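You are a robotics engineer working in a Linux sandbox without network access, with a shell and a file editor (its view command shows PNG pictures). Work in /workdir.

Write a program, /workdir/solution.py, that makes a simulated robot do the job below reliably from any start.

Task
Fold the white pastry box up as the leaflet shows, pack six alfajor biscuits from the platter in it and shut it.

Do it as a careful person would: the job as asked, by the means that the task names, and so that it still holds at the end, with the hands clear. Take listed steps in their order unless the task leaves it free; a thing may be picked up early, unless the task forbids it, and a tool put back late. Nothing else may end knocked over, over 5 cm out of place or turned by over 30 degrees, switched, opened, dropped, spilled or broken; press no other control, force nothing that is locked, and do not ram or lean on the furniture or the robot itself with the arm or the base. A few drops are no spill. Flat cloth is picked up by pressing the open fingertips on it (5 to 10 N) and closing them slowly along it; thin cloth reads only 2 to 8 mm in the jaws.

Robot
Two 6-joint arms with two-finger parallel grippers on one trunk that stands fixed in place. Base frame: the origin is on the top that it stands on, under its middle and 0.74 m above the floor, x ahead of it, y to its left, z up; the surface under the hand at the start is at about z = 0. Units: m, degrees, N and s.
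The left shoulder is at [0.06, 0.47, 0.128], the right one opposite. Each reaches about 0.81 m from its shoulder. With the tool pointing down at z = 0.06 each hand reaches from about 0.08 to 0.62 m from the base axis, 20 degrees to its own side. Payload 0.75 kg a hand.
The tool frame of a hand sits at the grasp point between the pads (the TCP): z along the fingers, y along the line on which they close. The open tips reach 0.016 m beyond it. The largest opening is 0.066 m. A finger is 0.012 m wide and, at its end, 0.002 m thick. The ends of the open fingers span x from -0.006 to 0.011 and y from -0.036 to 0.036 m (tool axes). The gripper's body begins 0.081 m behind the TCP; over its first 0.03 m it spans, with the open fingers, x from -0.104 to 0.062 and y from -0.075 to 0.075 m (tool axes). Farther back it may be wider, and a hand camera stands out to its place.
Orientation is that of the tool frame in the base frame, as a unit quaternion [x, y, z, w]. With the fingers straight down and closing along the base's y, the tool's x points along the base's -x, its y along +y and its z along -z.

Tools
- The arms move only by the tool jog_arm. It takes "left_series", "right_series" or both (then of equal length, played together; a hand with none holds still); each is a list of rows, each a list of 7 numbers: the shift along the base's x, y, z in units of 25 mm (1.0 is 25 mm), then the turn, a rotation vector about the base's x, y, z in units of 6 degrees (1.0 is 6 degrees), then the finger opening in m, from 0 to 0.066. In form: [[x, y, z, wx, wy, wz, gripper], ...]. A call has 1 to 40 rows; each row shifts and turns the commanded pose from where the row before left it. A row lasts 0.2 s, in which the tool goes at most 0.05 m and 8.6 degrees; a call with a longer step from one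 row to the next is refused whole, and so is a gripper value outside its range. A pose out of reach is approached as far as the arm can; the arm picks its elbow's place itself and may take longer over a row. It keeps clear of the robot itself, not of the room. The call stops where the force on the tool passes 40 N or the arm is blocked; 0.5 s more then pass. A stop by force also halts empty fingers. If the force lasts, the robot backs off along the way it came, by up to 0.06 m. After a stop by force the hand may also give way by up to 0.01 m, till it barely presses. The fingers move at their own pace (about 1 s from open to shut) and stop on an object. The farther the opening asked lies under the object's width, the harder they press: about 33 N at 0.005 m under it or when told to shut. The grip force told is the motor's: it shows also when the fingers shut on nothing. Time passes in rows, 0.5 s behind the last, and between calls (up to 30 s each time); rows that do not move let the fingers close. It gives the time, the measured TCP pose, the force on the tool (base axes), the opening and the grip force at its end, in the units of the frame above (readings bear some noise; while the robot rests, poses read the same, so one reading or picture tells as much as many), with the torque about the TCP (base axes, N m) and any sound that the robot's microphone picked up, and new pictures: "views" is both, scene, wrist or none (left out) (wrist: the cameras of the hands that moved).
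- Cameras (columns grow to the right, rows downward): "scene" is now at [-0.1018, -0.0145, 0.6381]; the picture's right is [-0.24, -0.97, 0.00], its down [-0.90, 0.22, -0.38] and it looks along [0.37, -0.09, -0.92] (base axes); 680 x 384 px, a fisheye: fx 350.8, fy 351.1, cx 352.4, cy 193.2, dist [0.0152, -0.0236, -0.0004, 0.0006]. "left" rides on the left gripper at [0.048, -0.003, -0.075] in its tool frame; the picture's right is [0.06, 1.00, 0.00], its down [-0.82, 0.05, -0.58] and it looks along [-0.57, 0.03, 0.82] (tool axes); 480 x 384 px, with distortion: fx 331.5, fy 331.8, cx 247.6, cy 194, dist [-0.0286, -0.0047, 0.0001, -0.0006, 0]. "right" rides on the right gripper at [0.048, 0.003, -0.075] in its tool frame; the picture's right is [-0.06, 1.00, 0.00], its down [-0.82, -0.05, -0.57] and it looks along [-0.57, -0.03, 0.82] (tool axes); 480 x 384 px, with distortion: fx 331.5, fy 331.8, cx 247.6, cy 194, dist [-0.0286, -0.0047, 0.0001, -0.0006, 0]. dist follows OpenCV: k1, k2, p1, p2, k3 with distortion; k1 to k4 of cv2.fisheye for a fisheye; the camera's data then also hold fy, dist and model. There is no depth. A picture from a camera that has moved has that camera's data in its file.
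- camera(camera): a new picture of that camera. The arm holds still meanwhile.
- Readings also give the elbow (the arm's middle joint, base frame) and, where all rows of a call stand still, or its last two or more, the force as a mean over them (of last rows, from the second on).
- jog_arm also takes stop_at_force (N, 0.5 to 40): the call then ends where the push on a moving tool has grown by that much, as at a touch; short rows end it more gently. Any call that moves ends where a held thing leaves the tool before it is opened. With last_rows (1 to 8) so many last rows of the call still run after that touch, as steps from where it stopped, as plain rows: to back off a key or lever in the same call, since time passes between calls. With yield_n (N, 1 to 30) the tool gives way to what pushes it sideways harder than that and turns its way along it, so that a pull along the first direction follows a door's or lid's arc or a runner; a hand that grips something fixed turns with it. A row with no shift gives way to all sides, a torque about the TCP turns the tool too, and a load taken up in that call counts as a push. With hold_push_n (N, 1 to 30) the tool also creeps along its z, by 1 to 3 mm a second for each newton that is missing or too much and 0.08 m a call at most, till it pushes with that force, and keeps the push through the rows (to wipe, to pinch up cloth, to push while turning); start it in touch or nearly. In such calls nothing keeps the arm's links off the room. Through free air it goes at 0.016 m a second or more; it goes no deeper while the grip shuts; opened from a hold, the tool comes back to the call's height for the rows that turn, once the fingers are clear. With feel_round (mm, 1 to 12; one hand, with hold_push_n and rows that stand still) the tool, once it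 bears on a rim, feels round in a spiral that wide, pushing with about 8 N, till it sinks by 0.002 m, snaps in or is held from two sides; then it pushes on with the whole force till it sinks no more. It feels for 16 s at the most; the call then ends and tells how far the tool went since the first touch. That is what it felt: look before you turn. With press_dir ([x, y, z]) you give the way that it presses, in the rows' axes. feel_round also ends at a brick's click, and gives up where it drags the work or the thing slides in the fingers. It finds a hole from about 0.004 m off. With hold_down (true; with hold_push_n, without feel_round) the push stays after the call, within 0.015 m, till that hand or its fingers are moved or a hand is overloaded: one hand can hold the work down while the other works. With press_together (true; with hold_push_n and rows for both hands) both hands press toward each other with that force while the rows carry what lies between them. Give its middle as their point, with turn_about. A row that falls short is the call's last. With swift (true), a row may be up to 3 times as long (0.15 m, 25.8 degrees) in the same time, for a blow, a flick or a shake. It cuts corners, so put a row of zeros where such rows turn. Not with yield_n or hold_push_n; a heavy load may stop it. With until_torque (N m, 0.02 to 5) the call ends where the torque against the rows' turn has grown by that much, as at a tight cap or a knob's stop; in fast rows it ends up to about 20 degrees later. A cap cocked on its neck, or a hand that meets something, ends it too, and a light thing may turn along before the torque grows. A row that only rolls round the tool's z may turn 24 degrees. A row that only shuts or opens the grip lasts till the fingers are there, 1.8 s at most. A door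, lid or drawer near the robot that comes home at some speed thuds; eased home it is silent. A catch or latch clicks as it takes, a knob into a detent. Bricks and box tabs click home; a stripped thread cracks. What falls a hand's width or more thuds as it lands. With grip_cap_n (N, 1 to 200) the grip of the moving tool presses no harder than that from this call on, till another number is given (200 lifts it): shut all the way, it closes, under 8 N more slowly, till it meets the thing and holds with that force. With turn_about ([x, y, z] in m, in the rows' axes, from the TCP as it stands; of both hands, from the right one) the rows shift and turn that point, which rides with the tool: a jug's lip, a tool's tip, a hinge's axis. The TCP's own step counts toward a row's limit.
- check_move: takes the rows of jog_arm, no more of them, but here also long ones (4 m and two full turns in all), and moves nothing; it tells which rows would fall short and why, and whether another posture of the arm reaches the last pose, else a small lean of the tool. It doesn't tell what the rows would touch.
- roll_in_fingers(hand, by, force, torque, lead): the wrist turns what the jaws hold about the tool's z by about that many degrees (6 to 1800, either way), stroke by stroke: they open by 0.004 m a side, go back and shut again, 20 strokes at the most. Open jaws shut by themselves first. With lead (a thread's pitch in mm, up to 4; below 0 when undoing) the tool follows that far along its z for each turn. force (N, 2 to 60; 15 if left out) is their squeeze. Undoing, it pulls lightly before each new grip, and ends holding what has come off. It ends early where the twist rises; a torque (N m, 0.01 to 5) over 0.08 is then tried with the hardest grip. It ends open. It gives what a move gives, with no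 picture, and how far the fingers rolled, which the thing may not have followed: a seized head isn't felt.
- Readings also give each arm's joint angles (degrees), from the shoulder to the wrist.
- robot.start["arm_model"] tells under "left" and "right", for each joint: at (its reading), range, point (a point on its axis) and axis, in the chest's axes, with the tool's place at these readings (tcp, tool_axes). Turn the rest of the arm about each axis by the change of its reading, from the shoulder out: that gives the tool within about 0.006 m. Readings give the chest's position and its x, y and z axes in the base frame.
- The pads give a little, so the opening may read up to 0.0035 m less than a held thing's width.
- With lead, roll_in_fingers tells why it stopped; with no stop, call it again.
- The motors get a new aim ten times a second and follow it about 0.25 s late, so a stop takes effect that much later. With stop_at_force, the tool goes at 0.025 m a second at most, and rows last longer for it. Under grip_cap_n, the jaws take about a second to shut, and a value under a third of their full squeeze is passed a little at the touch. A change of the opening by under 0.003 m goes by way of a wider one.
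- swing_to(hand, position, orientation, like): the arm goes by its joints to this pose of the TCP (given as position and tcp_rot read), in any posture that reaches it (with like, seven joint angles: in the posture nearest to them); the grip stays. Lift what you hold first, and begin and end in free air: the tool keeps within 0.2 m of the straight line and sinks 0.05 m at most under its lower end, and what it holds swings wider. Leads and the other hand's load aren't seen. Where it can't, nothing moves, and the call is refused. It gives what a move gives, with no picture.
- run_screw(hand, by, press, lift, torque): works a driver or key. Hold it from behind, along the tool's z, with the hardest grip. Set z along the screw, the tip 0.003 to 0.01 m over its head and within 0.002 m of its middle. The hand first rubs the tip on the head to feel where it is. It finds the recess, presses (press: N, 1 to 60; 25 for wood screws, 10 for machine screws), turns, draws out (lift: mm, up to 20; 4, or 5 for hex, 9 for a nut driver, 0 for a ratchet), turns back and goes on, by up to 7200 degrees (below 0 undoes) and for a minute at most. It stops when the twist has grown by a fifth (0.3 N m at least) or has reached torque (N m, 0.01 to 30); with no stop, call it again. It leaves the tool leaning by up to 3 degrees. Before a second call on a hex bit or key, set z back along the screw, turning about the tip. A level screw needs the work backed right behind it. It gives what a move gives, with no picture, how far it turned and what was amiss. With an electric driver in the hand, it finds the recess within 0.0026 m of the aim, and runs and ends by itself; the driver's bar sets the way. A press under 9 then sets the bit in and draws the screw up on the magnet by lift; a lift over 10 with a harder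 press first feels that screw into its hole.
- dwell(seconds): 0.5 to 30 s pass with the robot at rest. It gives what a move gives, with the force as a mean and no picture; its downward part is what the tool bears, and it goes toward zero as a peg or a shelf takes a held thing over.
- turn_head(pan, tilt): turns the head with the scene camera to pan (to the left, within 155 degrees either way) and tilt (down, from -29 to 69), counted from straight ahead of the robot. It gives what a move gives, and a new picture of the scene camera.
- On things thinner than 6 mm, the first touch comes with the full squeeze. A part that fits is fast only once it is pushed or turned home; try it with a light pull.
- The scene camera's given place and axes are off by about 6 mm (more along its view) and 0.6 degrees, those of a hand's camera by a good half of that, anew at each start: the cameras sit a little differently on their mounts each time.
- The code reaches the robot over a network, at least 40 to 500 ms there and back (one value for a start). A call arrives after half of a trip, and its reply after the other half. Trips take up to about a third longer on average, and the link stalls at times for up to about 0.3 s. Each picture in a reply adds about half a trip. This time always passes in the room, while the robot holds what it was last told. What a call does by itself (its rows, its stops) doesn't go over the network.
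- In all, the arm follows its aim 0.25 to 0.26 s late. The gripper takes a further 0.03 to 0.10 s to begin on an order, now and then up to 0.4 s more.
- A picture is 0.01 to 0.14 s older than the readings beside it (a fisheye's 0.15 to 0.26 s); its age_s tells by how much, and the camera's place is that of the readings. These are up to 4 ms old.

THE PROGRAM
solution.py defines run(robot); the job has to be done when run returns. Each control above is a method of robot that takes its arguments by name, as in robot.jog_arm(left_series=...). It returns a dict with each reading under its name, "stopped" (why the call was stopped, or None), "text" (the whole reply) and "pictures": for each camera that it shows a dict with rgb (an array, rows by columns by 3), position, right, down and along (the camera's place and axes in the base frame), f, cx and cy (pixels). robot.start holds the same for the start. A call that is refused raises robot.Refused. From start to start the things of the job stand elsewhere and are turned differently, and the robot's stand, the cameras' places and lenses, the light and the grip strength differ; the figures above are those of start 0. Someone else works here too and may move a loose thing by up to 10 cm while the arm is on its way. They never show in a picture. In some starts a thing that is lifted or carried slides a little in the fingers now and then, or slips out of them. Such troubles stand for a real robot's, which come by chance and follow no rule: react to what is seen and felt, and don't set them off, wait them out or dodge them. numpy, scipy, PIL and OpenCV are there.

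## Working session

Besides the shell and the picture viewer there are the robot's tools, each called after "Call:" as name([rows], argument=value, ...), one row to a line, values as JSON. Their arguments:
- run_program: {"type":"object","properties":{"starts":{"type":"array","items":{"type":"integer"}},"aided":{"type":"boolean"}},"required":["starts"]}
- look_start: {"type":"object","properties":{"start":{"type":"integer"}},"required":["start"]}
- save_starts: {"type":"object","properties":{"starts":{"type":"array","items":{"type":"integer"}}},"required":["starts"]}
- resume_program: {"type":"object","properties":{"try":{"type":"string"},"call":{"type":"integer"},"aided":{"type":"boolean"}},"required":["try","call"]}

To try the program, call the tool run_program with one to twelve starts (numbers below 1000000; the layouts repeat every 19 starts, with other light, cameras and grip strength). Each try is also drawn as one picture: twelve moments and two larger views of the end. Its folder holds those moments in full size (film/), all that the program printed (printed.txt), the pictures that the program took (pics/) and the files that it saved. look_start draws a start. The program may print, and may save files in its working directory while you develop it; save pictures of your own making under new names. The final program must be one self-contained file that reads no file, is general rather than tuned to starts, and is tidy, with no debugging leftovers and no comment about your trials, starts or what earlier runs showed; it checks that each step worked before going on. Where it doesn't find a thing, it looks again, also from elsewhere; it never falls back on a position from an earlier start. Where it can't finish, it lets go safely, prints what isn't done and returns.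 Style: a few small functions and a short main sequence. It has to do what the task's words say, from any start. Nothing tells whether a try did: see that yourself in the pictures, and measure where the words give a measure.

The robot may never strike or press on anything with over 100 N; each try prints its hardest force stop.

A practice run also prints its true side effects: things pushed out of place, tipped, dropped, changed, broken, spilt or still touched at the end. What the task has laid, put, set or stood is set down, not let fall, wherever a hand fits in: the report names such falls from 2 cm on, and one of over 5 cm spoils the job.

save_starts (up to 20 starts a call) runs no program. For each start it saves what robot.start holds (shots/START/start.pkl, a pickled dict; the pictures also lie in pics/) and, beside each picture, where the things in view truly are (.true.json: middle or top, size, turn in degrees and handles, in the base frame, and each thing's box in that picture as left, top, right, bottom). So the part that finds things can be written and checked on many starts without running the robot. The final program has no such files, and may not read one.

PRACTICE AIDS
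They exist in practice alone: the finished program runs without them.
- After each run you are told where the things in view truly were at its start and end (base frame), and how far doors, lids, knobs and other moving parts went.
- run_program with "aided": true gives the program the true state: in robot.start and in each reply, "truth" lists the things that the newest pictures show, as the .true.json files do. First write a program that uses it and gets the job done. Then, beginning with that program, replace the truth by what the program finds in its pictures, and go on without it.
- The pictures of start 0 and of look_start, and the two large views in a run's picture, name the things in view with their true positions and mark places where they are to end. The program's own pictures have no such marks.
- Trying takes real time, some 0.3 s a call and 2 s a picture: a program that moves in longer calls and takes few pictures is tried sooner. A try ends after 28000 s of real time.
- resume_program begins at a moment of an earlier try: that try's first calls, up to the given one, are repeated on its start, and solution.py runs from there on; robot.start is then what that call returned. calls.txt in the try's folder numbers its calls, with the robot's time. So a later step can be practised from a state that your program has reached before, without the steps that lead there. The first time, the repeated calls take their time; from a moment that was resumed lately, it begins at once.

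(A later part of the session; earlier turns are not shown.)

View /workdir/view/a.png

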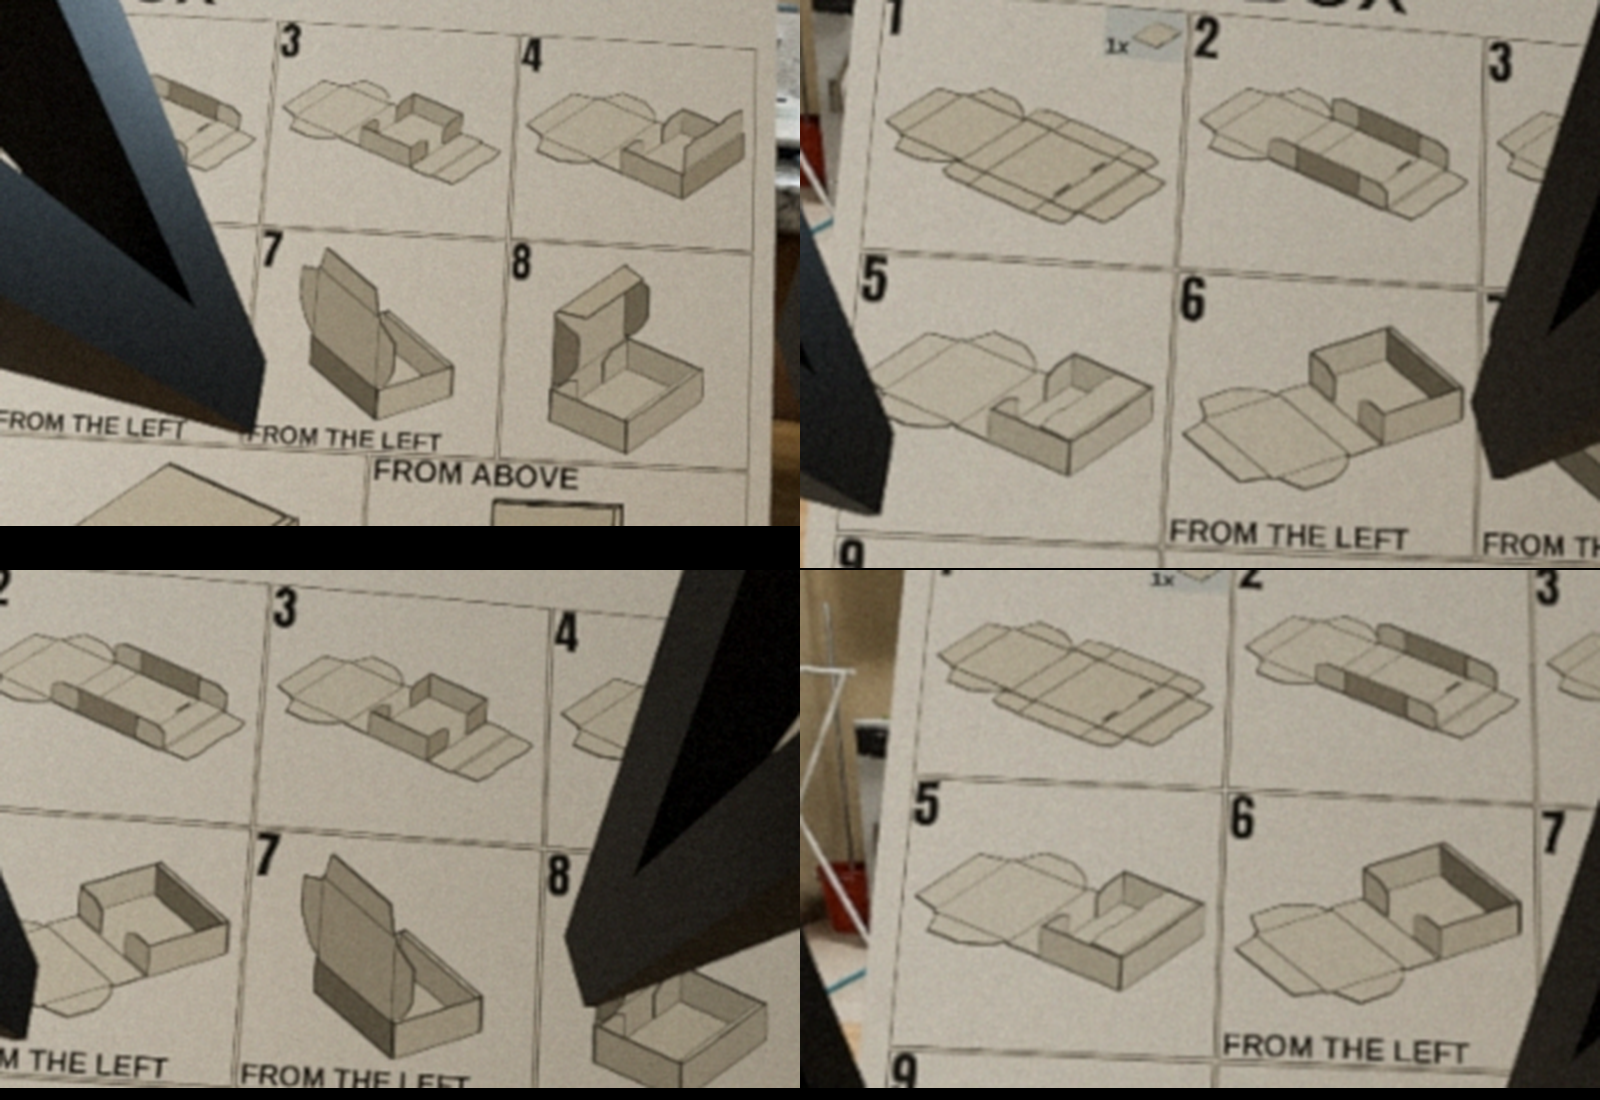

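```bash
cd /workdir; cat src/*.py > solution.py; python3 -m py_compile solution.py; rm -rf /tmp/src_base; cp -r src /tmp/src_base; cp solution.py dev/baseline_solution.py; wc solution.py; tail -5 solution.py
```

```text
 1492  9769 73613 solution.py
            step(rig)
            del left[step]
        print('The box is folded, packed with six biscuits and shut.')
    except (Trouble, robot.Refused) as trouble:
        print(f'Stopped: {trouble}. Not done: {", ".join(left.values())}.')
```

Call:
run_program(starts=[100,101,102,103,104,105,106,107,108,109], aided=false)

```text
start 100: the program ran to its end; ended at 881 s after 366 calls; force stops 0; side effects: none; picture: runs/066_start100/film.png
truly, at the start (base frame, m): white pastry box middle [0.212, -0.137, 0.002], turned 97.0 degrees; alfajor biscuit middle [0.157, 0.129, 0.017], turned 76.0 degrees; white pastry box inside top [0.21, -0.137, 0.003], turned 97.0 degrees; alfajor biscuit middle [0.256, 0.166, 0.017], turned 26.0 degrees; alfajor biscuit middle [0.187, 0.197, 0.017], turned 126.0 degrees; alfajor biscuit middle [0.089, 0.159, 0.017], turned 176.0 degrees; alfajor biscuit middle [0.119, 0.227, 0.017], turned -134.0 degrees; alfajor biscuit middle [0.226, 0.099, 0.017], turned -24.0 degrees; white pastry box right front ear middle [0.29, -0.013, 0.002], turned to -0.0 degrees (shut 90.0, open 0.0); white pastry box right side middle [0.198, -0.024, 0.002], turned to -0.0 degrees (shut 90.0, open 0.0); white pastry box front wall middle [0.303, -0.126, 0.002], turned to -0.0 degrees (shut 90.0, open 0.0); white pastry box wall top middle [0.331, -0.123, 0.002], turned to -0.0 degrees (shut 90.0, open 0.0); white pastry box inner wall middle [0.359, -0.12, 0.002], turned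 to -0.0 degrees (shut 90.0, open 0.0); white pastry box right back ear middle [0.108, -0.035, 0.002], turned to 0.0 degrees (shut 90.0, open 0.0); platter middle [0.172, 0.163, 0.006], turned 66.0 degrees; white pastry box back wall middle [0.12, -0.148, 0.002], turned to -0.0 degrees (shut 90.0, open 0.0)
truly, at the end (base frame, m): white pastry box middle [0.225, -0.036, 0.002], turned -173.0 degrees; alfajor biscuit middle [0.28, -0.057, 0.012], turned -21.0 degrees; white pastry box inside top [0.225, -0.038, 0.003], turned -173.0 degrees; alfajor biscuit middle [0.177, -0.066, 0.012], turned 82.0 degrees; alfajor biscuit middle [0.277, -0.009, 0.012], turned 37.0 degrees; alfajor biscuit middle [0.171, -0.019, 0.012], turned 131.0 degrees; alfajor biscuit middle [0.231, -0.063, 0.012], turned -147.0 degrees; alfajor biscuit middle [0.225, -0.018, 0.012], turned -103.0 degrees; platter middle [0.172, 0.163, 0.006], turned 66.0 degrees; white pastry box wall top middle [0.218, 0.027, 0.052], turned to 81.2 degrees (shut 90.0, open 0.0); white pastry box front wall middle [0.217, 0.03, 0.027], turned to 89.5 degrees (shut 90.0, open 0.0); white pastry box inner wall middle [0.218, 0.023, 0.028], turned to 97.9 degrees (shut 90.0, open 0.0); white pastry box back wall middle [0.233, -0.103, 0.027], turned to 87.7 degrees (shut 90.0, open 0.0); white pastry box lid flap middle [0.219, 0.019, 0.024], turned to 84.3 degrees (shut 90.0, open 0.0); white pastry box left back ear middle [0.293, -0.092, 0.027], turned to 89.5 degrees (shut 90.0, open 0.0); white pastry box right back ear middle [0.172, -0.106, 0.027], turned to 89.5 degrees (shut 90.0, open 0.0)
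truly, parts that move: white pastry box right front ear turns from 90 (shut) to 0 (open) degrees: -0 at the start, -69.4 to 171.1 on the way, 89.6 at the end; white pastry box right side turns from 90 (shut) to 0 (open) degrees: -0 at the start, -0.1 to 158.7 on the way, 89.8 at the end; white pastry box front wall turns from 90 (shut) to 0 (open) degrees: -0 at the start, -0.1 to 90.9 on the way, 89.5 at the end; white pastry box wall top turns from 90 (shut) to 0 (open) degrees: -0 at the start, -0.3 to 98.4 on the way, 81.2 at the end; white pastry box inner wall turns from 90 (shut) to 0 (open) degrees: -0 at the start, -0 to 109.6 on the way, 97.9 at the end; white pastry box right back ear turns from 90 (shut) to 0 (open) degrees: 0 at the start, -69.4 to 172 on the way, 89.5 at the end; white pastry box back wall turns from 90 (shut) to 0 (open) degrees: -0 at the start, -0.3 to 90.5 on the way, 87.7 at the end; white pastry box left side turns from 90 (shut) to 0 (open) degrees: 0 at the start, -0.1 to 152.2 on the way, 89.8 at the end
The box is folded, packed with six biscuits and shut.

start 101: the program ran to its end; ended at 990 s after 417 calls; force stops 1, the hardest at 40 N; side effects: none; picture: runs/066_start101/film.png
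truly, at the start (base frame, m): white pastry box middle [0.26, -0.06, 0.002], turned 117.0 degrees; alfajor biscuit middle [0.189, 0.231, 0.017], turned 148.0 degrees; white pastry box inside top [0.258, -0.061, 0.003], turned 117.0 degrees; alfajor biscuit middle [0.112, 0.16, 0.017], turned -162.0 degrees; alfajor biscuit middle [0.264, 0.229, 0.017], turned 48.0 degrees; alfajor biscuit middle [0.187, 0.157, 0.017], turned 98.0 degrees; alfajor biscuit middle [0.262, 0.155, 0.017], turned -2.0 degrees; alfajor biscuit middle [0.114, 0.234, 0.017], turned -112.0 degrees; white pastry box left back ear middle [0.23, -0.203, 0.002], turned to 0.0 degrees (shut 90.0, open 0.0); white pastry box left side middle [0.311, -0.162, 0.002], turned to -0.0 degrees (shut 90.0, open 0.0); white pastry box left lid wing middle [0.144, -0.234, 0.002], turned to 0.0 degrees (shut 90.0, open 0.0); white pastry box left front ear middle [0.394, -0.12, 0.002], turned to -0.0 degrees (shut 90.0, open 0.0); platter middle [0.188, 0.194, 0.006], turned 88.0 degrees; white pastry box right front ear middle [0.291, 0.083, 0.002], turned to -0.0 degrees (shut 90.0, open 0.0)
truly, at the end (base frame, m): white pastry box middle [0.231, -0.011, 0.002], turned -173.0 degrees; alfajor biscuit middle [0.285, -0.029, 0.012], turned 4.0 degrees; white pastry box inside top [0.231, -0.013, 0.003], turned -173.0 degrees; alfajor biscuit middle [0.183, -0.043, 0.012], turned 106.0 degrees; alfajor biscuit middle [0.279, 0.022, 0.012], turned -154.0 degrees; alfajor biscuit middle [0.176, 0.003, 0.012], turned 55.0 degrees; alfajor biscuit middle [0.234, -0.039, 0.012], turned -176.0 degrees; alfajor biscuit middle [0.229, 0.011, 0.012], turned -80.0 degrees; platter middle [0.188, 0.194, 0.006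], turned 88.0 degrees; white pastry box wall top middle [0.223, 0.052, 0.052], turned to 81.0 degrees (shut 90.0, open 0.0); white pastry box front wall middle [0.222, 0.055, 0.027], turned to 89.5 degrees (shut 90.0, open 0.0); white pastry box inner wall middle [0.223, 0.048, 0.028], turned to 98.1 degrees (shut 90.0, open 0.0); white pastry box lid flap middle [0.224, 0.043, 0.024], turned to 84.3 degrees (shut 90.0, open 0.0); white pastry box left side middle [0.319, 0.0, 0.027], turned to 89.8 degrees (shut 90.0, open 0.0); white pastry box lid middle [0.232, -0.018, 0.048], turned to 95.4 degrees (shut 90.0, open 0.0); white pastry box back wall middle [0.239, -0.078, 0.027], turned to 87.7 degrees (shut 90.0, open 0.0)
truly, parts that move: white pastry box left back ear turns from 90 (shut) to 0 (open) degrees: 0 at the start, -46.8 to 172 on the way, 89.4 at the end; white pastry box left side turns from 90 (shut) to 0 (open) degrees: -0 at the start, -0.1 to 152.4 on the way, 89.8 at the end; white pastry box left lid wing turns from 90 (shut) to 0 (open) degrees: 0 at the start, 0 to 172 on the way, 90.2 at the end; white pastry box left front ear turns from 90 (shut) to 0 (open) degrees: -0 at the start, -46.9 to 166.3 on the way, 85.1 at the end; white pastry box right front ear turns from 90 (shut) to 0 (open) degrees: -0 at the start, -64.4 to 168.5 on the way, 89.6 at the end; white pastry box right side turns from 90 (shut) to 0 (open) degrees: -0 at the start, -0 to 157.5 on the way, 89.8 at the end; white pastry box back wall turns from 90 (shut) to 0 (open) degrees: -0 at the start, -0.3 to 90.5 on the way, 87.7 at the end; white pastry box front wall turns from 90 (shut) to 0 (open) degrees: -0 at the start, -0.1 to 91.3 on the way, 89.5 at the end
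fold wing: stopped in row 3 (left hand): the force on the tool passed its limit at 40 N (the readings are from after the stop); the commanded pose is now the measured one
The box is folded, packed with six biscuits and shut.

start 102: the program ran to its end; ended at 860 s after 377 calls; force stops 0; side effects: none; picture: runs/066_start102/film.png
truly, at the start (base frame, m): white pastry box middle [0.213, -0.088, 0.002], turned 65.0 degrees; alfajor biscuit middle [0.264, 0.184, 0.017], turned -2.0 degrees; white pastry box inside top [0.212, -0.088, 0.003], turned 65.0 degrees; alfajor biscuit middle [0.189, 0.186, 0.017], turned 98.0 degrees; alfajor biscuit middle [0.117, 0.263, 0.017], turned -112.0 degrees; alfajor biscuit middle [0.267, 0.258, 0.017], turned 48.0 degrees; alfajor biscuit middle [0.114, 0.189, 0.017], turned -162.0 degrees; alfajor biscuit middle [0.192, 0.26, 0.017], turned 148.0 degrees; white pastry box left front ear middle [0.249, -0.231, 0.002], turned to -0.0 degrees (shut 90.0, open 0.0); platter middle [0.19, 0.223, 0.006], turned 88.0 degrees; white pastry box inner wall middle [0.347, -0.151, 0.002], turned to -0.0 degrees (shut 90.0, open 0.0); white pastry box wall top middle [0.322, -0.139, 0.002], turned to -0.0 degrees (shut 90.0, open 0.0); white pastry box front wall middle [0.296, -0.127, 0.002], turned to -0.0 degrees (shut 90.0, open 0.0); white pastry box left side middle [0.165, -0.192, 0.002], turned to -0.0 degrees (shut 90.0, open 0.0)
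truly, at the end (base frame, m): white pastry box middle [0.233, -0.015, 0.002], turned -171.0 degrees; alfajor biscuit middle [0.289, -0.031, 0.012], turned 5.0 degrees; white pastry box inside top [0.233, -0.016, 0.003], turned -171.0 degrees; alfajor biscuit middle [0.183, -0.048, 0.012], turned 106.0 degrees; alfajor biscuit middle [0.283, 0.018, 0.012], turned -154.0 degrees; alfajor biscuit middle [0.176, 0.004, 0.012], turned 61.0 degrees; alfajor biscuit middle [0.239, -0.04, 0.012], turned -176.0 degrees; alfajor biscuit middle [0.233, 0.007, 0.012], turned -80.0 degrees; platter middle [0.19, 0.223, 0.006], turned 88.0 degrees; white pastry box wall top middle [0.223, 0.048, 0.052], turned to 80.8 degrees (shut 90.0, open 0.0); white pastry box front wall middle [0.223, 0.052, 0.027], turned to 89.5 degrees (shut 90.0, open 0.0); white pastry box inner wall middle [0.224, 0.044, 0.028], turned to 98.2 degrees (shut 90.0, open 0.0); white pastry box left side middle [0.321, -0.001, 0.027], turned to 89.6 degrees (shut 90.0, open 0.0); white pastry box back wall middle [0.243, -0.08, 0.027], turned to 89.9 degrees (shut 90.0, open 0.0); white pastry box lid middle [0.234, -0.02, 0.048], turned to 93.2 degrees (shut 90.0, open 0.0); white pastry box left back ear middle [0.303, -0.068, 0.027], turned to 89.6 degrees (shut 90.0, open 0.0)
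truly, parts that move: white pastry box left front ear turns from 90 (shut) to 0 (open) degrees: -0 at the start, -49.4 to 166.8 on the way, 84.4 at the end; white pastry box inner wall turns from 90 (shut) to 0 (open) degrees: -0 at the start, -0 to 109.8 on the way, 98.2 at the end; white pastry box wall top turns from 90 (shut) to 0 (open) degrees: -0 at the start, -0.4 to 98.3 on the way, 80.8 at the end; white pastry box front wall turns from 90 (shut) to 0 (open) degrees: -0 at the start, -0 to 91.3 on the way, 89.5 at the end; white pastry box left side turns from 90 (shut) to 0 (open) degrees: -0 at the start, -0.1 to 153 on the way, 89.6 at the end; white pastry box right back ear turns from 90 (shut) to 0 (open) degrees: 0 at the start, -68 to 171.8 on the way, 89.6 at the end; white pastry box right side turns from 90 (shut) to 0 (open) degrees: -0 at the start, -0.1 to 158.5 on the way, 89.6 at the end; white pastry box right front ear turns from 90 (shut) to 0 (open) degrees: -0 at the start, -68 to 168.9 on the way, 89.6 at the end
The box is folded, packed with six biscuits and shut.

start 103: the program ran to its end; ended at 900 s after 389 calls; force stops 0; side effects: none; picture: runs/066_start103/film.png
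truly, at the start (base frame, m): white pastry box middle [0.231, -0.151, 0.002], turned -145.0 degrees; alfajor biscuit middle [0.283, 0.246, 0.017], turned 43.0 degrees; white pastry box inside top [0.232, -0.153, 0.003], turned -145.0 degrees; alfajor biscuit middle [0.199, 0.182, 0.017], turned 93.0 degrees; alfajor biscuit middle [0.125, 0.191, 0.017], turned -167.0 degrees; alfajor biscuit middle [0.209, 0.255, 0.017], turned 143.0 degrees; alfajor biscuit middle [0.135, 0.265, 0.017], turned -117.0 degrees; alfajor biscuit middle [0.274, 0.172, 0.017], turned -7.0 degrees; white pastry box left front ear middle [0.271, -0.01, 0.002], turned to -0.0 degrees (shut 90.0, open 0.0); white pastry box left side middle [0.325, -0.085, 0.002], turned to 0.0 degrees (shut 90.0, open 0.0); white pastry box front wall middle [0.178, -0.076, 0.002], turned to -0.0 degrees (shut 90.0, open 0.0); white pastry box wall top middle [0.162, -0.053, 0.002], turned to -0.0 degrees (shut 90.0, open 0.0); white pastry box inner wall middle [0.146, -0.031, 0.002], turned to -0.0 degrees (shut 90.0, open 0.0); white pastry box left back ear middle [0.377, -0.16, 0.002], turned to 0.0 degrees (shut 90.0, open 0.0); white pastry box back wall middle [0.285, -0.226, 0.002], turned to -0.0 degrees (shut 90.0, open 0.0); white pastry box right front ear middle [0.085, -0.142, 0.002], turned to -0.0 degrees (shut 90.0, open 0.0)
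truly, at the end (base frame, m): white pastry box middle [0.231, -0.02, 0.002], turned -174.0 degrees; alfajor biscuit middle [0.287, -0.038, 0.012], turned -2.0 degrees; white pastry box inside top [0.232, -0.022, 0.003], turned -174.0 degrees; alfajor biscuit middle [0.18, -0.049, 0.012], turned 97.0 degrees; alfajor biscuit middle [0.281, 0.01, 0.012], turned -162.0 degrees; alfajor biscuit middle [0.226, 0.006, 0.012], turned 74.0 degrees; alfajor biscuit middle [0.175, 0.001, 0.012], turned 149.0 degrees; alfajor biscuit middle [0.232, -0.045, 0.012], turned -82.0 degrees; platter middle [0.204, 0.219, 0.006], turned 83.0 degrees; white pastry box wall top middle [0.224, 0.043, 0.052], turned to 80.6 degrees (shut 90.0, open 0.0); white pastry box front wall middle [0.224, 0.046, 0.027], turned to 89.5 degrees (shut 90.0, open 0.0); white pastry box inner wall middle [0.225, 0.039, 0.028], turned to 98.5 degrees (shut 90.0, open 0.0); white pastry box lid flap middle [0.225, 0.035, 0.024], turned to 85.0 degrees (shut 90.0, open 0.0); white pastry box right front ear middle [0.165, 0.036, 0.027], turned to 89.6 degrees (shut 90.0, open 0.0); white pastry box back wall middle [0.239, -0.087, 0.027], turned to 88.2 degrees (shut 90.0, open 0.0); white pastry box left side middle [0.32, -0.01, 0.027], turned to 89.7 degrees (shut 90.0, open 0.0)
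truly, parts that move: white pastry box left front ear turns from 90 (shut) to 0 (open) degrees: -0 at the start, -55 to 169.9 on the way, 89.6 at the end; white pastry box left side turns from 90 (shut) to 0 (open) degrees: 0 at the start, 0 to 154.7 on the way, 89.7 at the end; white pastry box front wall turns from 90 (shut) to 0 (open) degrees: -0 at the start, -0.1 to 91.3 on the way, 89.5 at the end; white pastry box wall top turns from 90 (shut) to 0 (open) degrees: -0 at the start, -0.2 to 98.2 on the way, 80.6 at the end; white pastry box inner wall turns from 90 (shut) to 0 (open) degrees: -0 at the start, -0 to 109.2 on the way, 98.5 at the end; white pastry box left back ear turns from 90 (shut) to 0 (open) degrees: 0 at the start, -54.9 to 172 on the way, 89.5 at the end; white pastry box back wall turns from 90 (shut) to 0 (open) degrees: -0 at the start, -0.3 to 90.5 on the way, 88.2 at the end; white pastry box right front ear turns from 90 (shut) to 0 (open) degrees: -0 at the start, -51.9 to 168.6 on the way, 89.6 at the end
fill beds: the biscuit is not in the fingers
The box is folded, packed with six biscuits and shut.

start 104: the program ran to its end; ended at 890 s after 369 calls; force stops 0; side effects: none; picture: runs/066_start104/film.png
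truly, at the start (base frame, m): white pastry box middle [0.181, -0.048, 0.002], turned 80.0 degrees; alfajor biscuit middle [0.191, 0.271, 0.017], turned 151.0 degrees; white pastry box inside top [0.179, -0.048, 0.003], turned 80.0 degrees; alfajor biscuit middle [0.267, 0.198, 0.017], turned 1.0 degrees; alfajor biscuit middle [0.192, 0.197, 0.017], turned 101.0 degrees; alfajor biscuit middle [0.117, 0.196, 0.017], turned -159.0 degrees; alfajor biscuit middle [0.116, 0.27, 0.017], turned -109.0 degrees; alfajor biscuit middle [0.266, 0.272, 0.017], turned 51.0 degrees; platter middle [0.191, 0.234, 0.006], turned 91.0 degrees; white pastry box left front ear middle [0.253, -0.176, 0.002], turned to -0.0 degrees (shut 90.0, open 0.0); white pastry box right side middle [0.201, 0.064, 0.002], turned to -0.0 degrees (shut 90.0, open 0.0); white pastry box right front ear middle [0.292, 0.049, 0.002], turned to -0.0 degrees (shut 90.0, open 0.0); white pastry box right back ear middle [0.111, 0.08, 0.002], turned to 0.0 degrees (shut 90.0, open 0.0); white pastry box left side middle [0.162, -0.161, 0.002], turned to -0.0 degrees (shut 90.0, open 0.0); white pastry box inner wall middle [0.327, -0.073, 0.002], turned to -0.0 degrees (shut 90.0, open 0.0)
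truly, at the end (base frame, m): white pastry box middle [0.231, -0.012, 0.002], turned -173.0 degrees; alfajor biscuit middle [0.285, -0.029, 0.012], turned 8.0 degrees; white pastry box inside top [0.231, -0.014, 0.003], turned -173.0 degrees; alfajor biscuit middle [0.18, -0.044, 0.012], turned 108.0 degrees; alfajor biscuit middle [0.28, 0.02, 0.012], turned -150.0 degrees; alfajor biscuit middle [0.174, 0.006, 0.012], turned 59.0 degrees; alfajor biscuit middle [0.234, -0.038, 0.012], turned -173.0 degrees; alfajor biscuit middle [0.228, 0.008, 0.012], turned -78.0 degrees; platter middle [0.191, 0.234, 0.006], turned 91.0 degrees; white pastry box wall top middle [0.223, 0.051, 0.052], turned to 81.4 degrees (shut 90.0, open 0.0); white pastry box front wall middle [0.223, 0.054, 0.027], turned to 89.5 degrees (shut 90.0, open 0.0); white pastry box inner wall middle [0.224, 0.047, 0.028], turned to 97.7 degrees (shut 90.0, open 0.0); white pastry box lid flap middle [0.224, 0.042, 0.024], turned to 84.3 degrees (shut 90.0, open 0.0); white pastry box left side middle [0.319, -0.002, 0.027], turned to 89.8 degrees (shut 90.0, open 0.0); white pastry box lid middle [0.232, -0.019, 0.048], turned to 95.4 degrees (shut 90.0, open 0.0); white pastry box back wall middle [0.239, -0.079, 0.027], turned to 87.7 degrees (shut 90.0, open 0.0)
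truly, parts that move: white pastry box left front ear turns from 90 (shut) to 0 (open) degrees: -0 at the start, -48.7 to 168.3 on the way, 86.6 at the end; white pastry box right side turns from 90 (shut) to 0 (open) degrees: -0 at the start, -0.1 to 154.7 on the way, 89.8 at the end; white pastry box right front ear turns from 90 (shut) to 0 (open) degrees: -0 at the start, -54.7 to 168.6 on the way, 89.6 at the end; white pastry box right back ear turns from 90 (shut) to 0 (open) degrees: 0 at the start, -54.7 to 172 on the way, 89.4 at the end; white pastry box left side turns from 90 (shut) to 0 (open) degrees: -0 at the start, -0.1 to 152.8 on the way, 89.8 at the end; white pastry box inner wall turns from 90 (shut) to 0 (open) degrees: -0 at the start, -0 to 110 on the way, 97.7 at the end; white pastry box wall top turns from 90 (shut) to 0 (open) degrees: -0 at the start, -0.2 to 98.2 on the way, 81.4 at the end; white pastry box front wall turns from 90 (shut) to 0 (open) degrees: -0 at the start, -0.1 to 91.3 on the way, 89.5 at the end
The box is folded, packed with six biscuits and shut.

start 105: the program ran to its end; ended at 897 s after 365 calls; force stops 0; side effects: none; picture: runs/066_start105/film.png
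truly, at the start (base frame, m): white pastry box middle [0.191, -0.166, 0.002], turned -180.0 degrees; alfajor biscuit middle [0.254, 0.194, 0.017], turned 40.0 degrees; white pastry box inside top [0.191, -0.168, 0.003], turned -180.0 degrees; alfajor biscuit middle [0.242, 0.121, 0.017], turned -10.0 degrees; alfajor biscuit middle [0.094, 0.146, 0.017], turned -170.0 degrees; alfajor biscuit middle [0.168, 0.134, 0.017], turned 90.0 degrees; alfajor biscuit middle [0.18, 0.206, 0.017], turned 140.0 degrees; alfajor biscuit middle [0.106, 0.219, 0.017], turned -120.0 degrees; white pastry box left front ear middle [0.304, -0.073, 0.002], turned to -0.0 degrees (shut 90.0, open 0.0); white pastry box left side middle [0.305, -0.165, 0.002], turned to -0.0 degrees (shut 90.0, open 0.0); white pastry box front wall middle [0.19, -0.074, 0.002], turned to -0.0 degrees (shut 90.0, open 0.0); white pastry box wall top middle [0.19, -0.046, 0.002], turned to -0.0 degrees (shut 90.0, open 0.0); white pastry box inner wall middle [0.19, -0.018, 0.002], turned to -0.0 degrees (shut 90.0, open 0.0); white pastry box left back ear middle [0.305, -0.257, 0.002], turned to 0.0 degrees (shut 90.0, open 0.0); platter middle [0.174, 0.17, 0.006], turned 80.0 degrees; white pastry box back wall middle [0.191, -0.258, 0.002], turned to -0.0 degrees (shut 90.0, open 0.0)
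truly, at the end (base frame, m): white pastry box middle [0.226, -0.009, 0.002], turned -174.0 degrees; alfajor biscuit middle [0.28, -0.03, 0.012], turned -6.0 degrees; white pastry box inside top [0.226, -0.011, 0.003], turned -174.0 degrees; alfajor biscuit middle [0.176, -0.037, 0.012], turned 93.0 degrees; alfajor biscuit middle [0.276, 0.025, 0.012], turned -163.0 degrees; alfajor biscuit middle [0.173, 0.011, 0.012], turned 38.0 degrees; alfajor biscuit middle [0.229, -0.038, 0.012], turned 174.0 degrees; alfajor biscuit middle [0.228, 0.014, 0.012], turned -91.0 degrees; platter middle [0.174, 0.17, 0.006], turned 80.0 degrees; white pastry box wall top middle [0.219, 0.054, 0.052], turned to 82.2 degrees (shut 90.0, open 0.0); white pastry box front wall middle [0.219, 0.058, 0.027], turned to 89.6 degrees (shut 90.0, open 0.0); white pastry box inner wall middle [0.22, 0.051, 0.028], turned to 98.1 degrees (shut 90.0, open 0.0); white pastry box lid flap middle [0.22, 0.047, 0.024], turned to 82.9 degrees (shut 90.0, open 0.0); white pastry box right front ear middle [0.16, 0.048, 0.027], turned to 89.6 degrees (shut 90.0, open 0.0); white pastry box left side middle [0.315, 0.0, 0.027], turned to 89.8 degrees (shut 90.0, open 0.0); white pastry box lid middle [0.227, -0.016, 0.048], turned to 95.4 degrees (shut 90.0, open 0.0)
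truly, parts that move: white pastry box left front ear turns from 90 (shut) to 0 (open) degrees: -0 at the start, -46.7 to 167.5 on the way, 89.6 at the end; white pastry box left side turns from 90 (shut) to 0 (open) degrees: -0 at the start, -0 to 152.4 on the way, 89.8 at the end; white pastry box front wall turns from 90 (shut) to 0 (open) degrees: -0 at the start, -0.1 to 90.9 on the way, 89.6 at the end; white pastry box wall top turns from 90 (shut) to 0 (open) degrees: -0 at the start, -0.1 to 98.2 on the way, 82.2 at the end; white pastry box inner wall turns from 90 (shut) to 0 (open) degrees: -0 at the start, -0 to 109.4 on the way, 98.1 at the end; white pastry box left back ear turns from 90 (shut) to 0 (open) degrees: 0 at the start, -46.7 to 172 on the way, 89.5 at the end; white pastry box back wall turns from 90 (shut) to 0 (open) degrees: -0 at the start, -0.5 to 90.5 on the way, 87.7 at the end; white pastry box left lid wing turns from 90 (shut) to 0 (open) degrees: 0 at the start, 0 to 172 on the way, 90.9 at the end
fill beds: the biscuit is not in the fingers
The box is folded, packed with six biscuits and shut.

start 106: the program ran to its end; ended at 844 s after 361 calls; force stops 0; side effects: none; picture: runs/066_start106/film.png
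truly, at the start (base frame, m): white pastry box middle [0.253, -0.105, 0.002], turned 147.0 degrees; alfajor biscuit middle [0.274, 0.181, 0.017], turned -7.0 degrees; white pastry box inside top [0.252, -0.107, 0.003], turned 147.0 degrees; alfajor biscuit middle [0.2, 0.191, 0.017], turned 93.0 degrees; alfajor biscuit middle [0.21, 0.265, 0.017], turned 143.0 degrees; alfajor biscuit middle [0.126, 0.201, 0.017], turned -167.0 degrees; alfajor biscuit middle [0.135, 0.274, 0.017], turned -117.0 degrees; alfajor biscuit middle [0.284, 0.255, 0.017], turned 43.0 degrees; white pastry box left lid wing middle [0.24, -0.313, 0.002], turned to 0.0 degrees (shut 90.0, open 0.0); white pastry box left back ear middle [0.298, -0.244, 0.002], turned to 0.0 degrees (shut 90.0, open 0.0); white pastry box left side middle [0.349, -0.168, 0.002], turned to -0.0 degrees (shut 90.0, open 0.0); white pastry box lid flap middle [0.11, -0.323, 0.002], turned to 0.0 degrees (shut 90.0, open 0.0); white pastry box lid middle [0.155, -0.254, 0.002], turned to -0.0 degrees (shut 90.0, open 0.0); white pastry box back wall middle [0.203, -0.182, 0.002], turned to -0.0 degrees (shut 90.0, open 0.0); platter middle [0.205, 0.228, 0.006], turned 83.0 degrees; white pastry box left front ear middle [0.4, -0.091, 0.002], turned to -0.0 degrees (shut 90.0, open 0.0)
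truly, at the end (base frame, m): white pastry box middle [0.234, -0.014, 0.002], turned -174.0 degrees; alfajor biscuit middle [0.289, -0.03, 0.012], turned -2.0 degrees; white pastry box inside top [0.235, -0.016, 0.003], turned -174.0 degrees; alfajor biscuit middle [0.188, -0.042, 0.012], turned 97.0 degrees; alfajor biscuit middle [0.283, 0.017, 0.012], turned -160.0 degrees; alfajor biscuit middle [0.18, 0.004, 0.012], turned 48.0 degrees; alfajor biscuit middle [0.239, -0.042, 0.012], turned 180.0 degrees; alfajor biscuit middle [0.232, 0.005, 0.012], turned -86.0 degrees; platter middle [0.205, 0.228, 0.006], turned 83.0 degrees; white pastry box wall top middle [0.228, 0.049, 0.052], turned to 80.5 degrees (shut 90.0, open 0.0); white pastry box front wall middle [0.227, 0.052, 0.027], turned to 89.5 degrees (shut 90.0, open 0.0); white pastry box inner wall middle [0.228, 0.045, 0.028], turned to 98.6 degrees (shut 90.0, open 0.0); white pastry box right front ear middle [0.168, 0.043, 0.027], turned to 89.6 degrees (shut 90.0, open 0.0); white pastry box left side middle [0.323, -0.005, 0.027], turned to 89.7 degrees (shut 90.0, open 0.0); white pastry box back wall middle [0.242, -0.081, 0.027], turned to 88.5 degrees (shut 90.0, open 0.0); white pastry box lid middle [0.235, -0.02, 0.048], turned to 94.6 degrees (shut 90.0, open 0.0)
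truly, parts that move: white pastry box left lid wing turns from 90 (shut) to 0 (open) degrees: 0 at the start, 0 to 172 on the way, 90.4 at the end; white pastry box left back ear turns from 90 (shut) to 0 (open) degrees: 0 at the start, -56.7 to 172 on the way, 89.8 at the end; white pastry box left side turns from 90 (shut) to 0 (open) degrees: -0 at the start, -0 to 155.3 on the way, 89.7 at the end; white pastry box lid flap turns from 90 (shut) to 0 (open) degrees: 0 at the start, 0 to 112.7 on the way, 85.2 at the end; white pastry box lid turns from 90 (shut) to 0 (open) degrees: -0 at the start, -0.1 to 94.6 on the way, 94.6 at the end; white pastry box back wall turns from 90 (shut) to 0 (open) degrees: -0 at the start, -0.5 to 90.5 on the way, 88.5 at the end; white pastry box left front ear turns from 90 (shut) to 0 (open) degrees: -0 at the start, -56.7 to 167.6 on the way, 84.7 at the end; white pastry box right front ear turns from 90 (shut) to 0 (open) degrees: -0 at the start, -57.4 to 170 on the way, 89.6 at the end
The box is folded, packed with six biscuits and shut.

start 107: the program ran to its end; ended at 894 s after 394 calls; force stops 1, the hardest at 40 N; side effects: none; picture: runs/066_start107/film.png
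truly, at the start (base frame, m): white pastry box middle [0.25, -0.077, 0.002], turned 174.0 degrees; alfajor biscuit middle [0.224, 0.169, 0.017], turned 106.0 degrees; white pastry box inside top [0.25, -0.078, 0.003], turned 174.0 degrees; alfajor biscuit middle [0.141, 0.234, 0.017], turned -104.0 degrees; alfajor biscuit middle [0.149, 0.161, 0.017], turned -154.0 degrees; alfajor biscuit middle [0.298, 0.177, 0.017], turned 6.0 degrees; alfajor biscuit middle [0.291, 0.25, 0.017], turned 56.0 degrees; alfajor biscuit middle [0.216, 0.242, 0.017], turned 156.0 degrees; white pastry box left lid wing middle [0.334, -0.268, 0.002], turned to 0.0 degrees (shut 90.0, open 0.0); white pastry box lid flap middle [0.223, -0.336, 0.002], turned to 0.0 degrees (shut 90.0, open 0.0); white pastry box lid middle [0.232, -0.254, 0.002], turned to -0.0 degrees (shut 90.0, open 0.0); white pastry box left back ear middle [0.354, -0.179, 0.002], turned to 0.0 degrees (shut 90.0, open 0.0); platter middle [0.22, 0.206, 0.006], turned 96.0 degrees; white pastry box back wall middle [0.241, -0.168, 0.002], turned to -0.0 degrees (shut 90.0, open 0.0); white pastry box right lid wing middle [0.129, -0.246, 0.002], turned to 0.0 degrees (shut 90.0, open 0.0); white pastry box left side middle [0.364, -0.089, 0.002], turned to -0.0 degrees (shut 90.0, open 0.0)
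truly, at the end (base frame, m): white pastry box middle [0.231, -0.014, 0.002], turned -173.0 degrees; alfajor biscuit middle [0.287, -0.033, 0.012], turned 111.0 degrees; white pastry box inside top [0.232, -0.016, 0.003], turned -173.0 degrees; alfajor biscuit middle [0.18, -0.044, 0.012], turned -149.0 degrees; alfajor biscuit middle [0.281, 0.015, 0.012], turned 18.0 degrees; alfajor biscuit middle [0.175, 0.004, 0.012], turned 160.0 degrees; alfajor biscuit middle [0.233, -0.04, 0.012], turned 92.0 degrees; alfajor biscuit middle [0.228, 0.009, 0.012], turned -67.0 degrees; platter middle [0.22, 0.206, 0.006], turned 96.0 degrees; white pastry box wall top middle [0.224, 0.049, 0.052], turned to 82.4 degrees (shut 90.0, open 0.0); white pastry box front wall middle [0.224, 0.052, 0.027], turned to 89.5 degrees (shut 90.0, open 0.0); white pastry box inner wall middle [0.225, 0.045, 0.028], turned to 96.7 degrees (shut 90.0, open 0.0); white pastry box lid flap middle [0.225, 0.04, 0.025], turned to 84.4 degrees (shut 90.0, open 0.0); white pastry box left side middle [0.32, -0.004, 0.027], turned to 89.8 degrees (shut 90.0, open 0.0); white pastry box left lid wing middle [0.316, -0.01, 0.03], turned to 90.2 degrees (shut 90.0, open 0.0); white pastry box back wall middle [0.239, -0.082, 0.027], turned to 87.7 degrees (shut 90.0, open 0.0)
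truly, parts that move: white pastry box left lid wing turns from 90 (shut) to 0 (open) degrees: 0 at the start, 0 to 172 on the way, 90.2 at the end; white pastry box lid flap turns from 90 (shut) to 0 (open) degrees: 0 at the start, 0 to 113.6 on the way, 84.4 at the end; white pastry box lid turns from 90 (shut) to 0 (open) degrees: -0 at the start, -0.1 to 95.5 on the way, 95.3 at the end; white pastry box left back ear turns from 90 (shut) to 0 (open) degrees: 0 at the start, -56.4 to 172 on the way, 89.4 at the end; white pastry box back wall turns from 90 (shut) to 0 (open) degrees: -0 at the start, -0.1 to 90.5 on the way, 87.7 at the end; white pastry box right lid wing turns from 90 (shut) to 0 (open) degrees: 0 at the start, 0 to 172 on the way, 89.3 at the end; white pastry box left side turns from 90 (shut) to 0 (open) degrees: -0 at the start, -0 to 155.1 on the way, 89.8 at the end; white pastry box inner wall turns from 90 (shut) to 0 (open) degrees: -0 at the start, -0 to 108.5 on the way, 96.7 at the end
fold wing: stopped in row 4 (left hand): the force on the tool passed its limit at 40 N (the readings are from after the stop); the commanded pose is now the measured one
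fill beds: the biscuit is not in the fingers
The box is folded, packed with six biscuits and shut.

start 108: the program ran to its end; ended at 1013 s after 439 calls; force stops 0; side effects: none; picture: runs/066_start108/film.png
truly, at the start (base frame, m): white pastry box middle [0.158, 0.119, 0.002], turned -115.0 degrees; alfajor biscuit middle [0.219, -0.205, 0.017], turned 58.0 degrees; white pastry box inside top [0.16, 0.118, 0.003], turned -115.0 degrees; alfajor biscuit middle [0.235, -0.133, 0.017], turned 8.0 degrees; alfajor biscuit middle [0.161, -0.117, 0.017], turned -92.0 degrees; alfajor biscuit middle [0.146, -0.189, 0.017], turned -42.0 degrees; alfajor biscuit middle [0.072, -0.173, 0.017], turned -142.0 degrees; alfajor biscuit middle [0.088, -0.101, 0.017], turned 168.0 degrees; platter middle [0.153, -0.153, 0.006], turned -102.0 degrees; white pastry box right lid wing middle [0.279, -0.051, 0.002], turned to 0.0 degrees (shut 90.0, open 0.0); white pastry box left back ear middle [0.29, 0.184, 0.002], turned to 0.0 degrees (shut 90.0, open 0.0); white pastry box left side middle [0.207, 0.223, 0.002], turned to -0.0 degrees (shut 90.0, open 0.0); white pastry box left lid wing middle [0.366, 0.135, 0.002], turned to 0.0 degrees (shut 90.0, open 0.0); white pastry box left front ear middle [0.123, 0.262, 0.002], turned to -0.0 degrees (shut 90.0, open 0.0); white pastry box lid flap middle [0.394, 0.009, 0.002], turned to 0.0 degrees (shut 90.0, open 0.0); white pastry box right back ear middle [0.193, -0.023, 0.002], turned to 0.0 degrees (shut 90.0, open 0.0)
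truly, at the end (base frame, m): white pastry box middle [0.234, 0.027, 0.002], turned -9.0 degrees; platter middle [0.153, -0.153, 0.006], turned -102.0 degrees; white pastry box wall top middle [0.224, -0.036, 0.052], turned to 80.7 degrees (shut 90.0, open 0.0); white pastry box front wall middle [0.224, -0.039, 0.027], turned to 89.5 degrees (shut 90.0, open 0.0); white pastry box inner wall middle [0.225, -0.032, 0.028], turned to 98.4 degrees (shut 90.0, open 0.0); white pastry box lid flap middle [0.226, -0.028, 0.024], turned to 85.7 degrees (shut 90.0, open 0.0); white pastry box back wall middle [0.244, 0.093, 0.027], turned to 88.9 degrees (shut 90.0, open 0.0); white pastry box left back ear middle [0.183, 0.099, 0.027], turned to 89.5 degrees (shut 90.0, open 0.0); white pastry box right back ear middle [0.304, 0.08, 0.027], turned to 89.5 degrees (shut 90.0, open 0.0); white pastry box right side middle [0.322, 0.013, 0.027], turned to 89.6 degrees (shut 90.0, open 0.0); white pastry box right lid wing middle [0.318, 0.018, 0.029], turned to 90.7 degrees (shut 90.0, open 0.0); white pastry box lid middle [0.235, 0.033, 0.048], turned to 94.2 degrees (shut 90.0, open 0.0); white pastry box left side middle [0.146, 0.04, 0.027], turned to 89.6 degrees (shut 90.0, open 0.0); white pastry box left lid wing middle [0.151, 0.043, 0.029], turned to 89.4 degrees (shut 90.0, open 0.0); pastry box leaflet middle [0.557, 0.066, 0.133], turned -77.0 degrees
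truly, parts that move: white pastry box right lid wing turns from 90 (shut) to 0 (open) degrees: 0 at the start, 0 to 172 on the way, 90.7 at the end; white pastry box left back ear turns from 90 (shut) to 0 (open) degrees: 0 at the start, -63.8 to 172 on the way, 89.5 at the end; white pastry box left side turns from 90 (shut) to 0 (open) degrees: -0 at the start, -0 to 157.4 on the way, 89.6 at the end; white pastry box left lid wing turns from 90 (shut) to 0 (open) degrees: 0 at the start, 0 to 172 on the way, 89.4 at the end; white pastry box left front ear turns from 90 (shut) to 0 (open) degrees: -0 at the start, -63.8 to 169.3 on the way, 89.6 at the end; white pastry box lid flap turns from 90 (shut) to 0 (open) degrees: 0 at the start, 0 to 111.8 on the way, 85.7 at the end; white pastry box right back ear turns from 90 (shut) to 0 (open) degrees: 0 at the start, -59.7 to 169.3 on the way, 89.5 at the end; white pastry box back wall turns from 90 (shut) to 0 (open) degrees: -0 at the start, -0.6 to 90.5 on the way, 88.9 at the end
The box is folded, packed with six biscuits and shut.

start 109: the program ran to its end; ended at 910 s after 405 calls; force stops 0; side effects: none; picture: runs/066_start109/film.png
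truly, at the start (base frame, m): white pastry box middle [0.176, -0.175, 0.002], turned 174.0 degrees; alfajor biscuit middle [0.152, 0.185, 0.017], turned 143.0 degrees; white pastry box inside top [0.176, -0.177, 0.003], turned 174.0 degrees; alfajor biscuit middle [0.142, 0.111, 0.017], turned 93.0 degrees; alfajor biscuit middle [0.077, 0.194, 0.017], turned -117.0 degrees; alfajor biscuit middle [0.217, 0.102, 0.017], turned -7.0 degrees; alfajor biscuit middle [0.068, 0.121, 0.017], turned -167.0 degrees; alfajor biscuit middle [0.226, 0.175, 0.017], turned 43.0 degrees; white pastry box left front ear middle [0.3, -0.096, 0.002], turned to -0.0 degrees (shut 90.0, open 0.0); white pastry box left side middle [0.289, -0.188, 0.002], turned to -0.0 degrees (shut 90.0, open 0.0); white pastry box wall top middle [0.189, -0.056, 0.002], turned to -0.0 degrees (shut 90.0, open 0.0); white pastry box front wall middle [0.186, -0.084, 0.002], turned to -0.0 degrees (shut 90.0, open 0.0); white pastry box inner wall middle [0.192, -0.028, 0.002], turned to -0.0 degrees (shut 90.0, open 0.0); white pastry box left back ear middle [0.279, -0.278, 0.002], turned to 0.0 degrees (shut 90.0, open 0.0); platter middle [0.147, 0.148, 0.006], turned 83.0 degrees; white pastry box back wall middle [0.166, -0.266, 0.002], turned to -0.0 degrees (shut 90.0, open 0.0)
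truly, at the end (base frame, m): white pastry box middle [0.234, -0.028, 0.002], turned -174.0 degrees; alfajor biscuit middle [0.29, -0.049, 0.012], turned -3.0 degrees; white pastry box inside top [0.235, -0.029, 0.003], turned -174.0 degrees; alfajor biscuit middle [0.184, -0.058, 0.012], turned 98.0 degrees; alfajor biscuit middle [0.286, 0.001, 0.012], turned 49.0 degrees; alfajor biscuit middle [0.179, -0.009, 0.012], turned -161.0 degrees; alfajor biscuit middle [0.235, -0.054, 0.012], turned 179.0 degrees; alfajor biscuit middle [0.233, -0.006, 0.012], turned -87.0 degrees; platter middle [0.147, 0.148, 0.006], turned 83.0 degrees; white pastry box wall top middle [0.228, 0.036, 0.052], turned to 81.7 degrees (shut 90.0, open 0.0); white pastry box front wall middle [0.228, 0.039, 0.027], turned to 89.5 degrees (shut 90.0, open 0.0); white pastry box inner wall middle [0.228, 0.032, 0.028], turned to 97.4 degrees (shut 90.0, open 0.0); white pastry box lid flap middle [0.229, 0.027, 0.024], turned to 84.3 degrees (shut 90.0, open 0.0); white pastry box right front ear middle [0.169, 0.029, 0.027], turned to 89.6 degrees (shut 90.0, open 0.0); white pastry box back wall middle [0.241, -0.095, 0.027], turned to 87.7 degrees (shut 90.0, open 0.0); white pastry box left back ear middle [0.302, -0.085, 0.027], turned to 89.5 degrees (shut 90.0, open 0.0)
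truly, parts that move: white pastry box left front ear turns from 90 (shut) to 0 (open) degrees: -0 at the start, -52.6 to 170.3 on the way, 89.6 at the end; white pastry box left side turns from 90 (shut) to 0 (open) degrees: -0 at the start, -0 to 154 on the way, 89.8 at the end; white pastry box wall top turns from 90 (shut) to 0 (open) degrees: -0 at the start, -0.1 to 98.3 on the way, 81.7 at the end; white pastry box front wall turns from 90 (shut) to 0 (open) degrees: -0 at the start, -0.1 to 91.3 on the way, 89.5 at the end; white pastry box inner wall turns from 90 (shut) to 0 (open) degrees: -0 at the start, -0 to 109.9 on the way, 97.4 at the end; white pastry box left back ear turns from 90 (shut) to 0 (open) degrees: 0 at the start, -52.5 to 172 on the way, 89.5 at the end; white pastry box back wall turns from 90 (shut) to 0 (open) degrees: -0 at the start, -0.2 to 90.5 on the way, 87.7 at the end; white pastry box left lid wing turns from 90 (shut) to 0 (open) degrees: 0 at the start, 0 to 172 on the way, 90.3 at the end
The box is folded, packed with six biscuits and shut.
```

```bash
cd /workdir; ls runs/066_start108/pics | grep png | tail -8 | tr '\n' ' '; python3 -c "
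from PIL import Image
import glob
im=Image.new('RGB',(5*320,4*200+56))
for i,s in enumerate(range(100,110)):
    fs=sorted(glob.glob(f'runs/066_start{s}/pics/*.png'))
    h=[f for f in fs if 'scene' not in f][-1]; sc=[f for f in fs if 'scene' in f][-1]
    im.paste(Image.open(h).convert('RGB').resize((320,228)),((i%5)*320,(i//5)*428))
    im.paste(Image.open(sc).convert('RGB').crop((180,40,500,240)),((i%5)*320,(i//5)*428+228))
im.save('view/a.png')"
```

```text
425_right.png 433_scene.png 435_right.png 437_right.png 445_scene.png 447_right.png 477_scene.png 483_scene.png 
```

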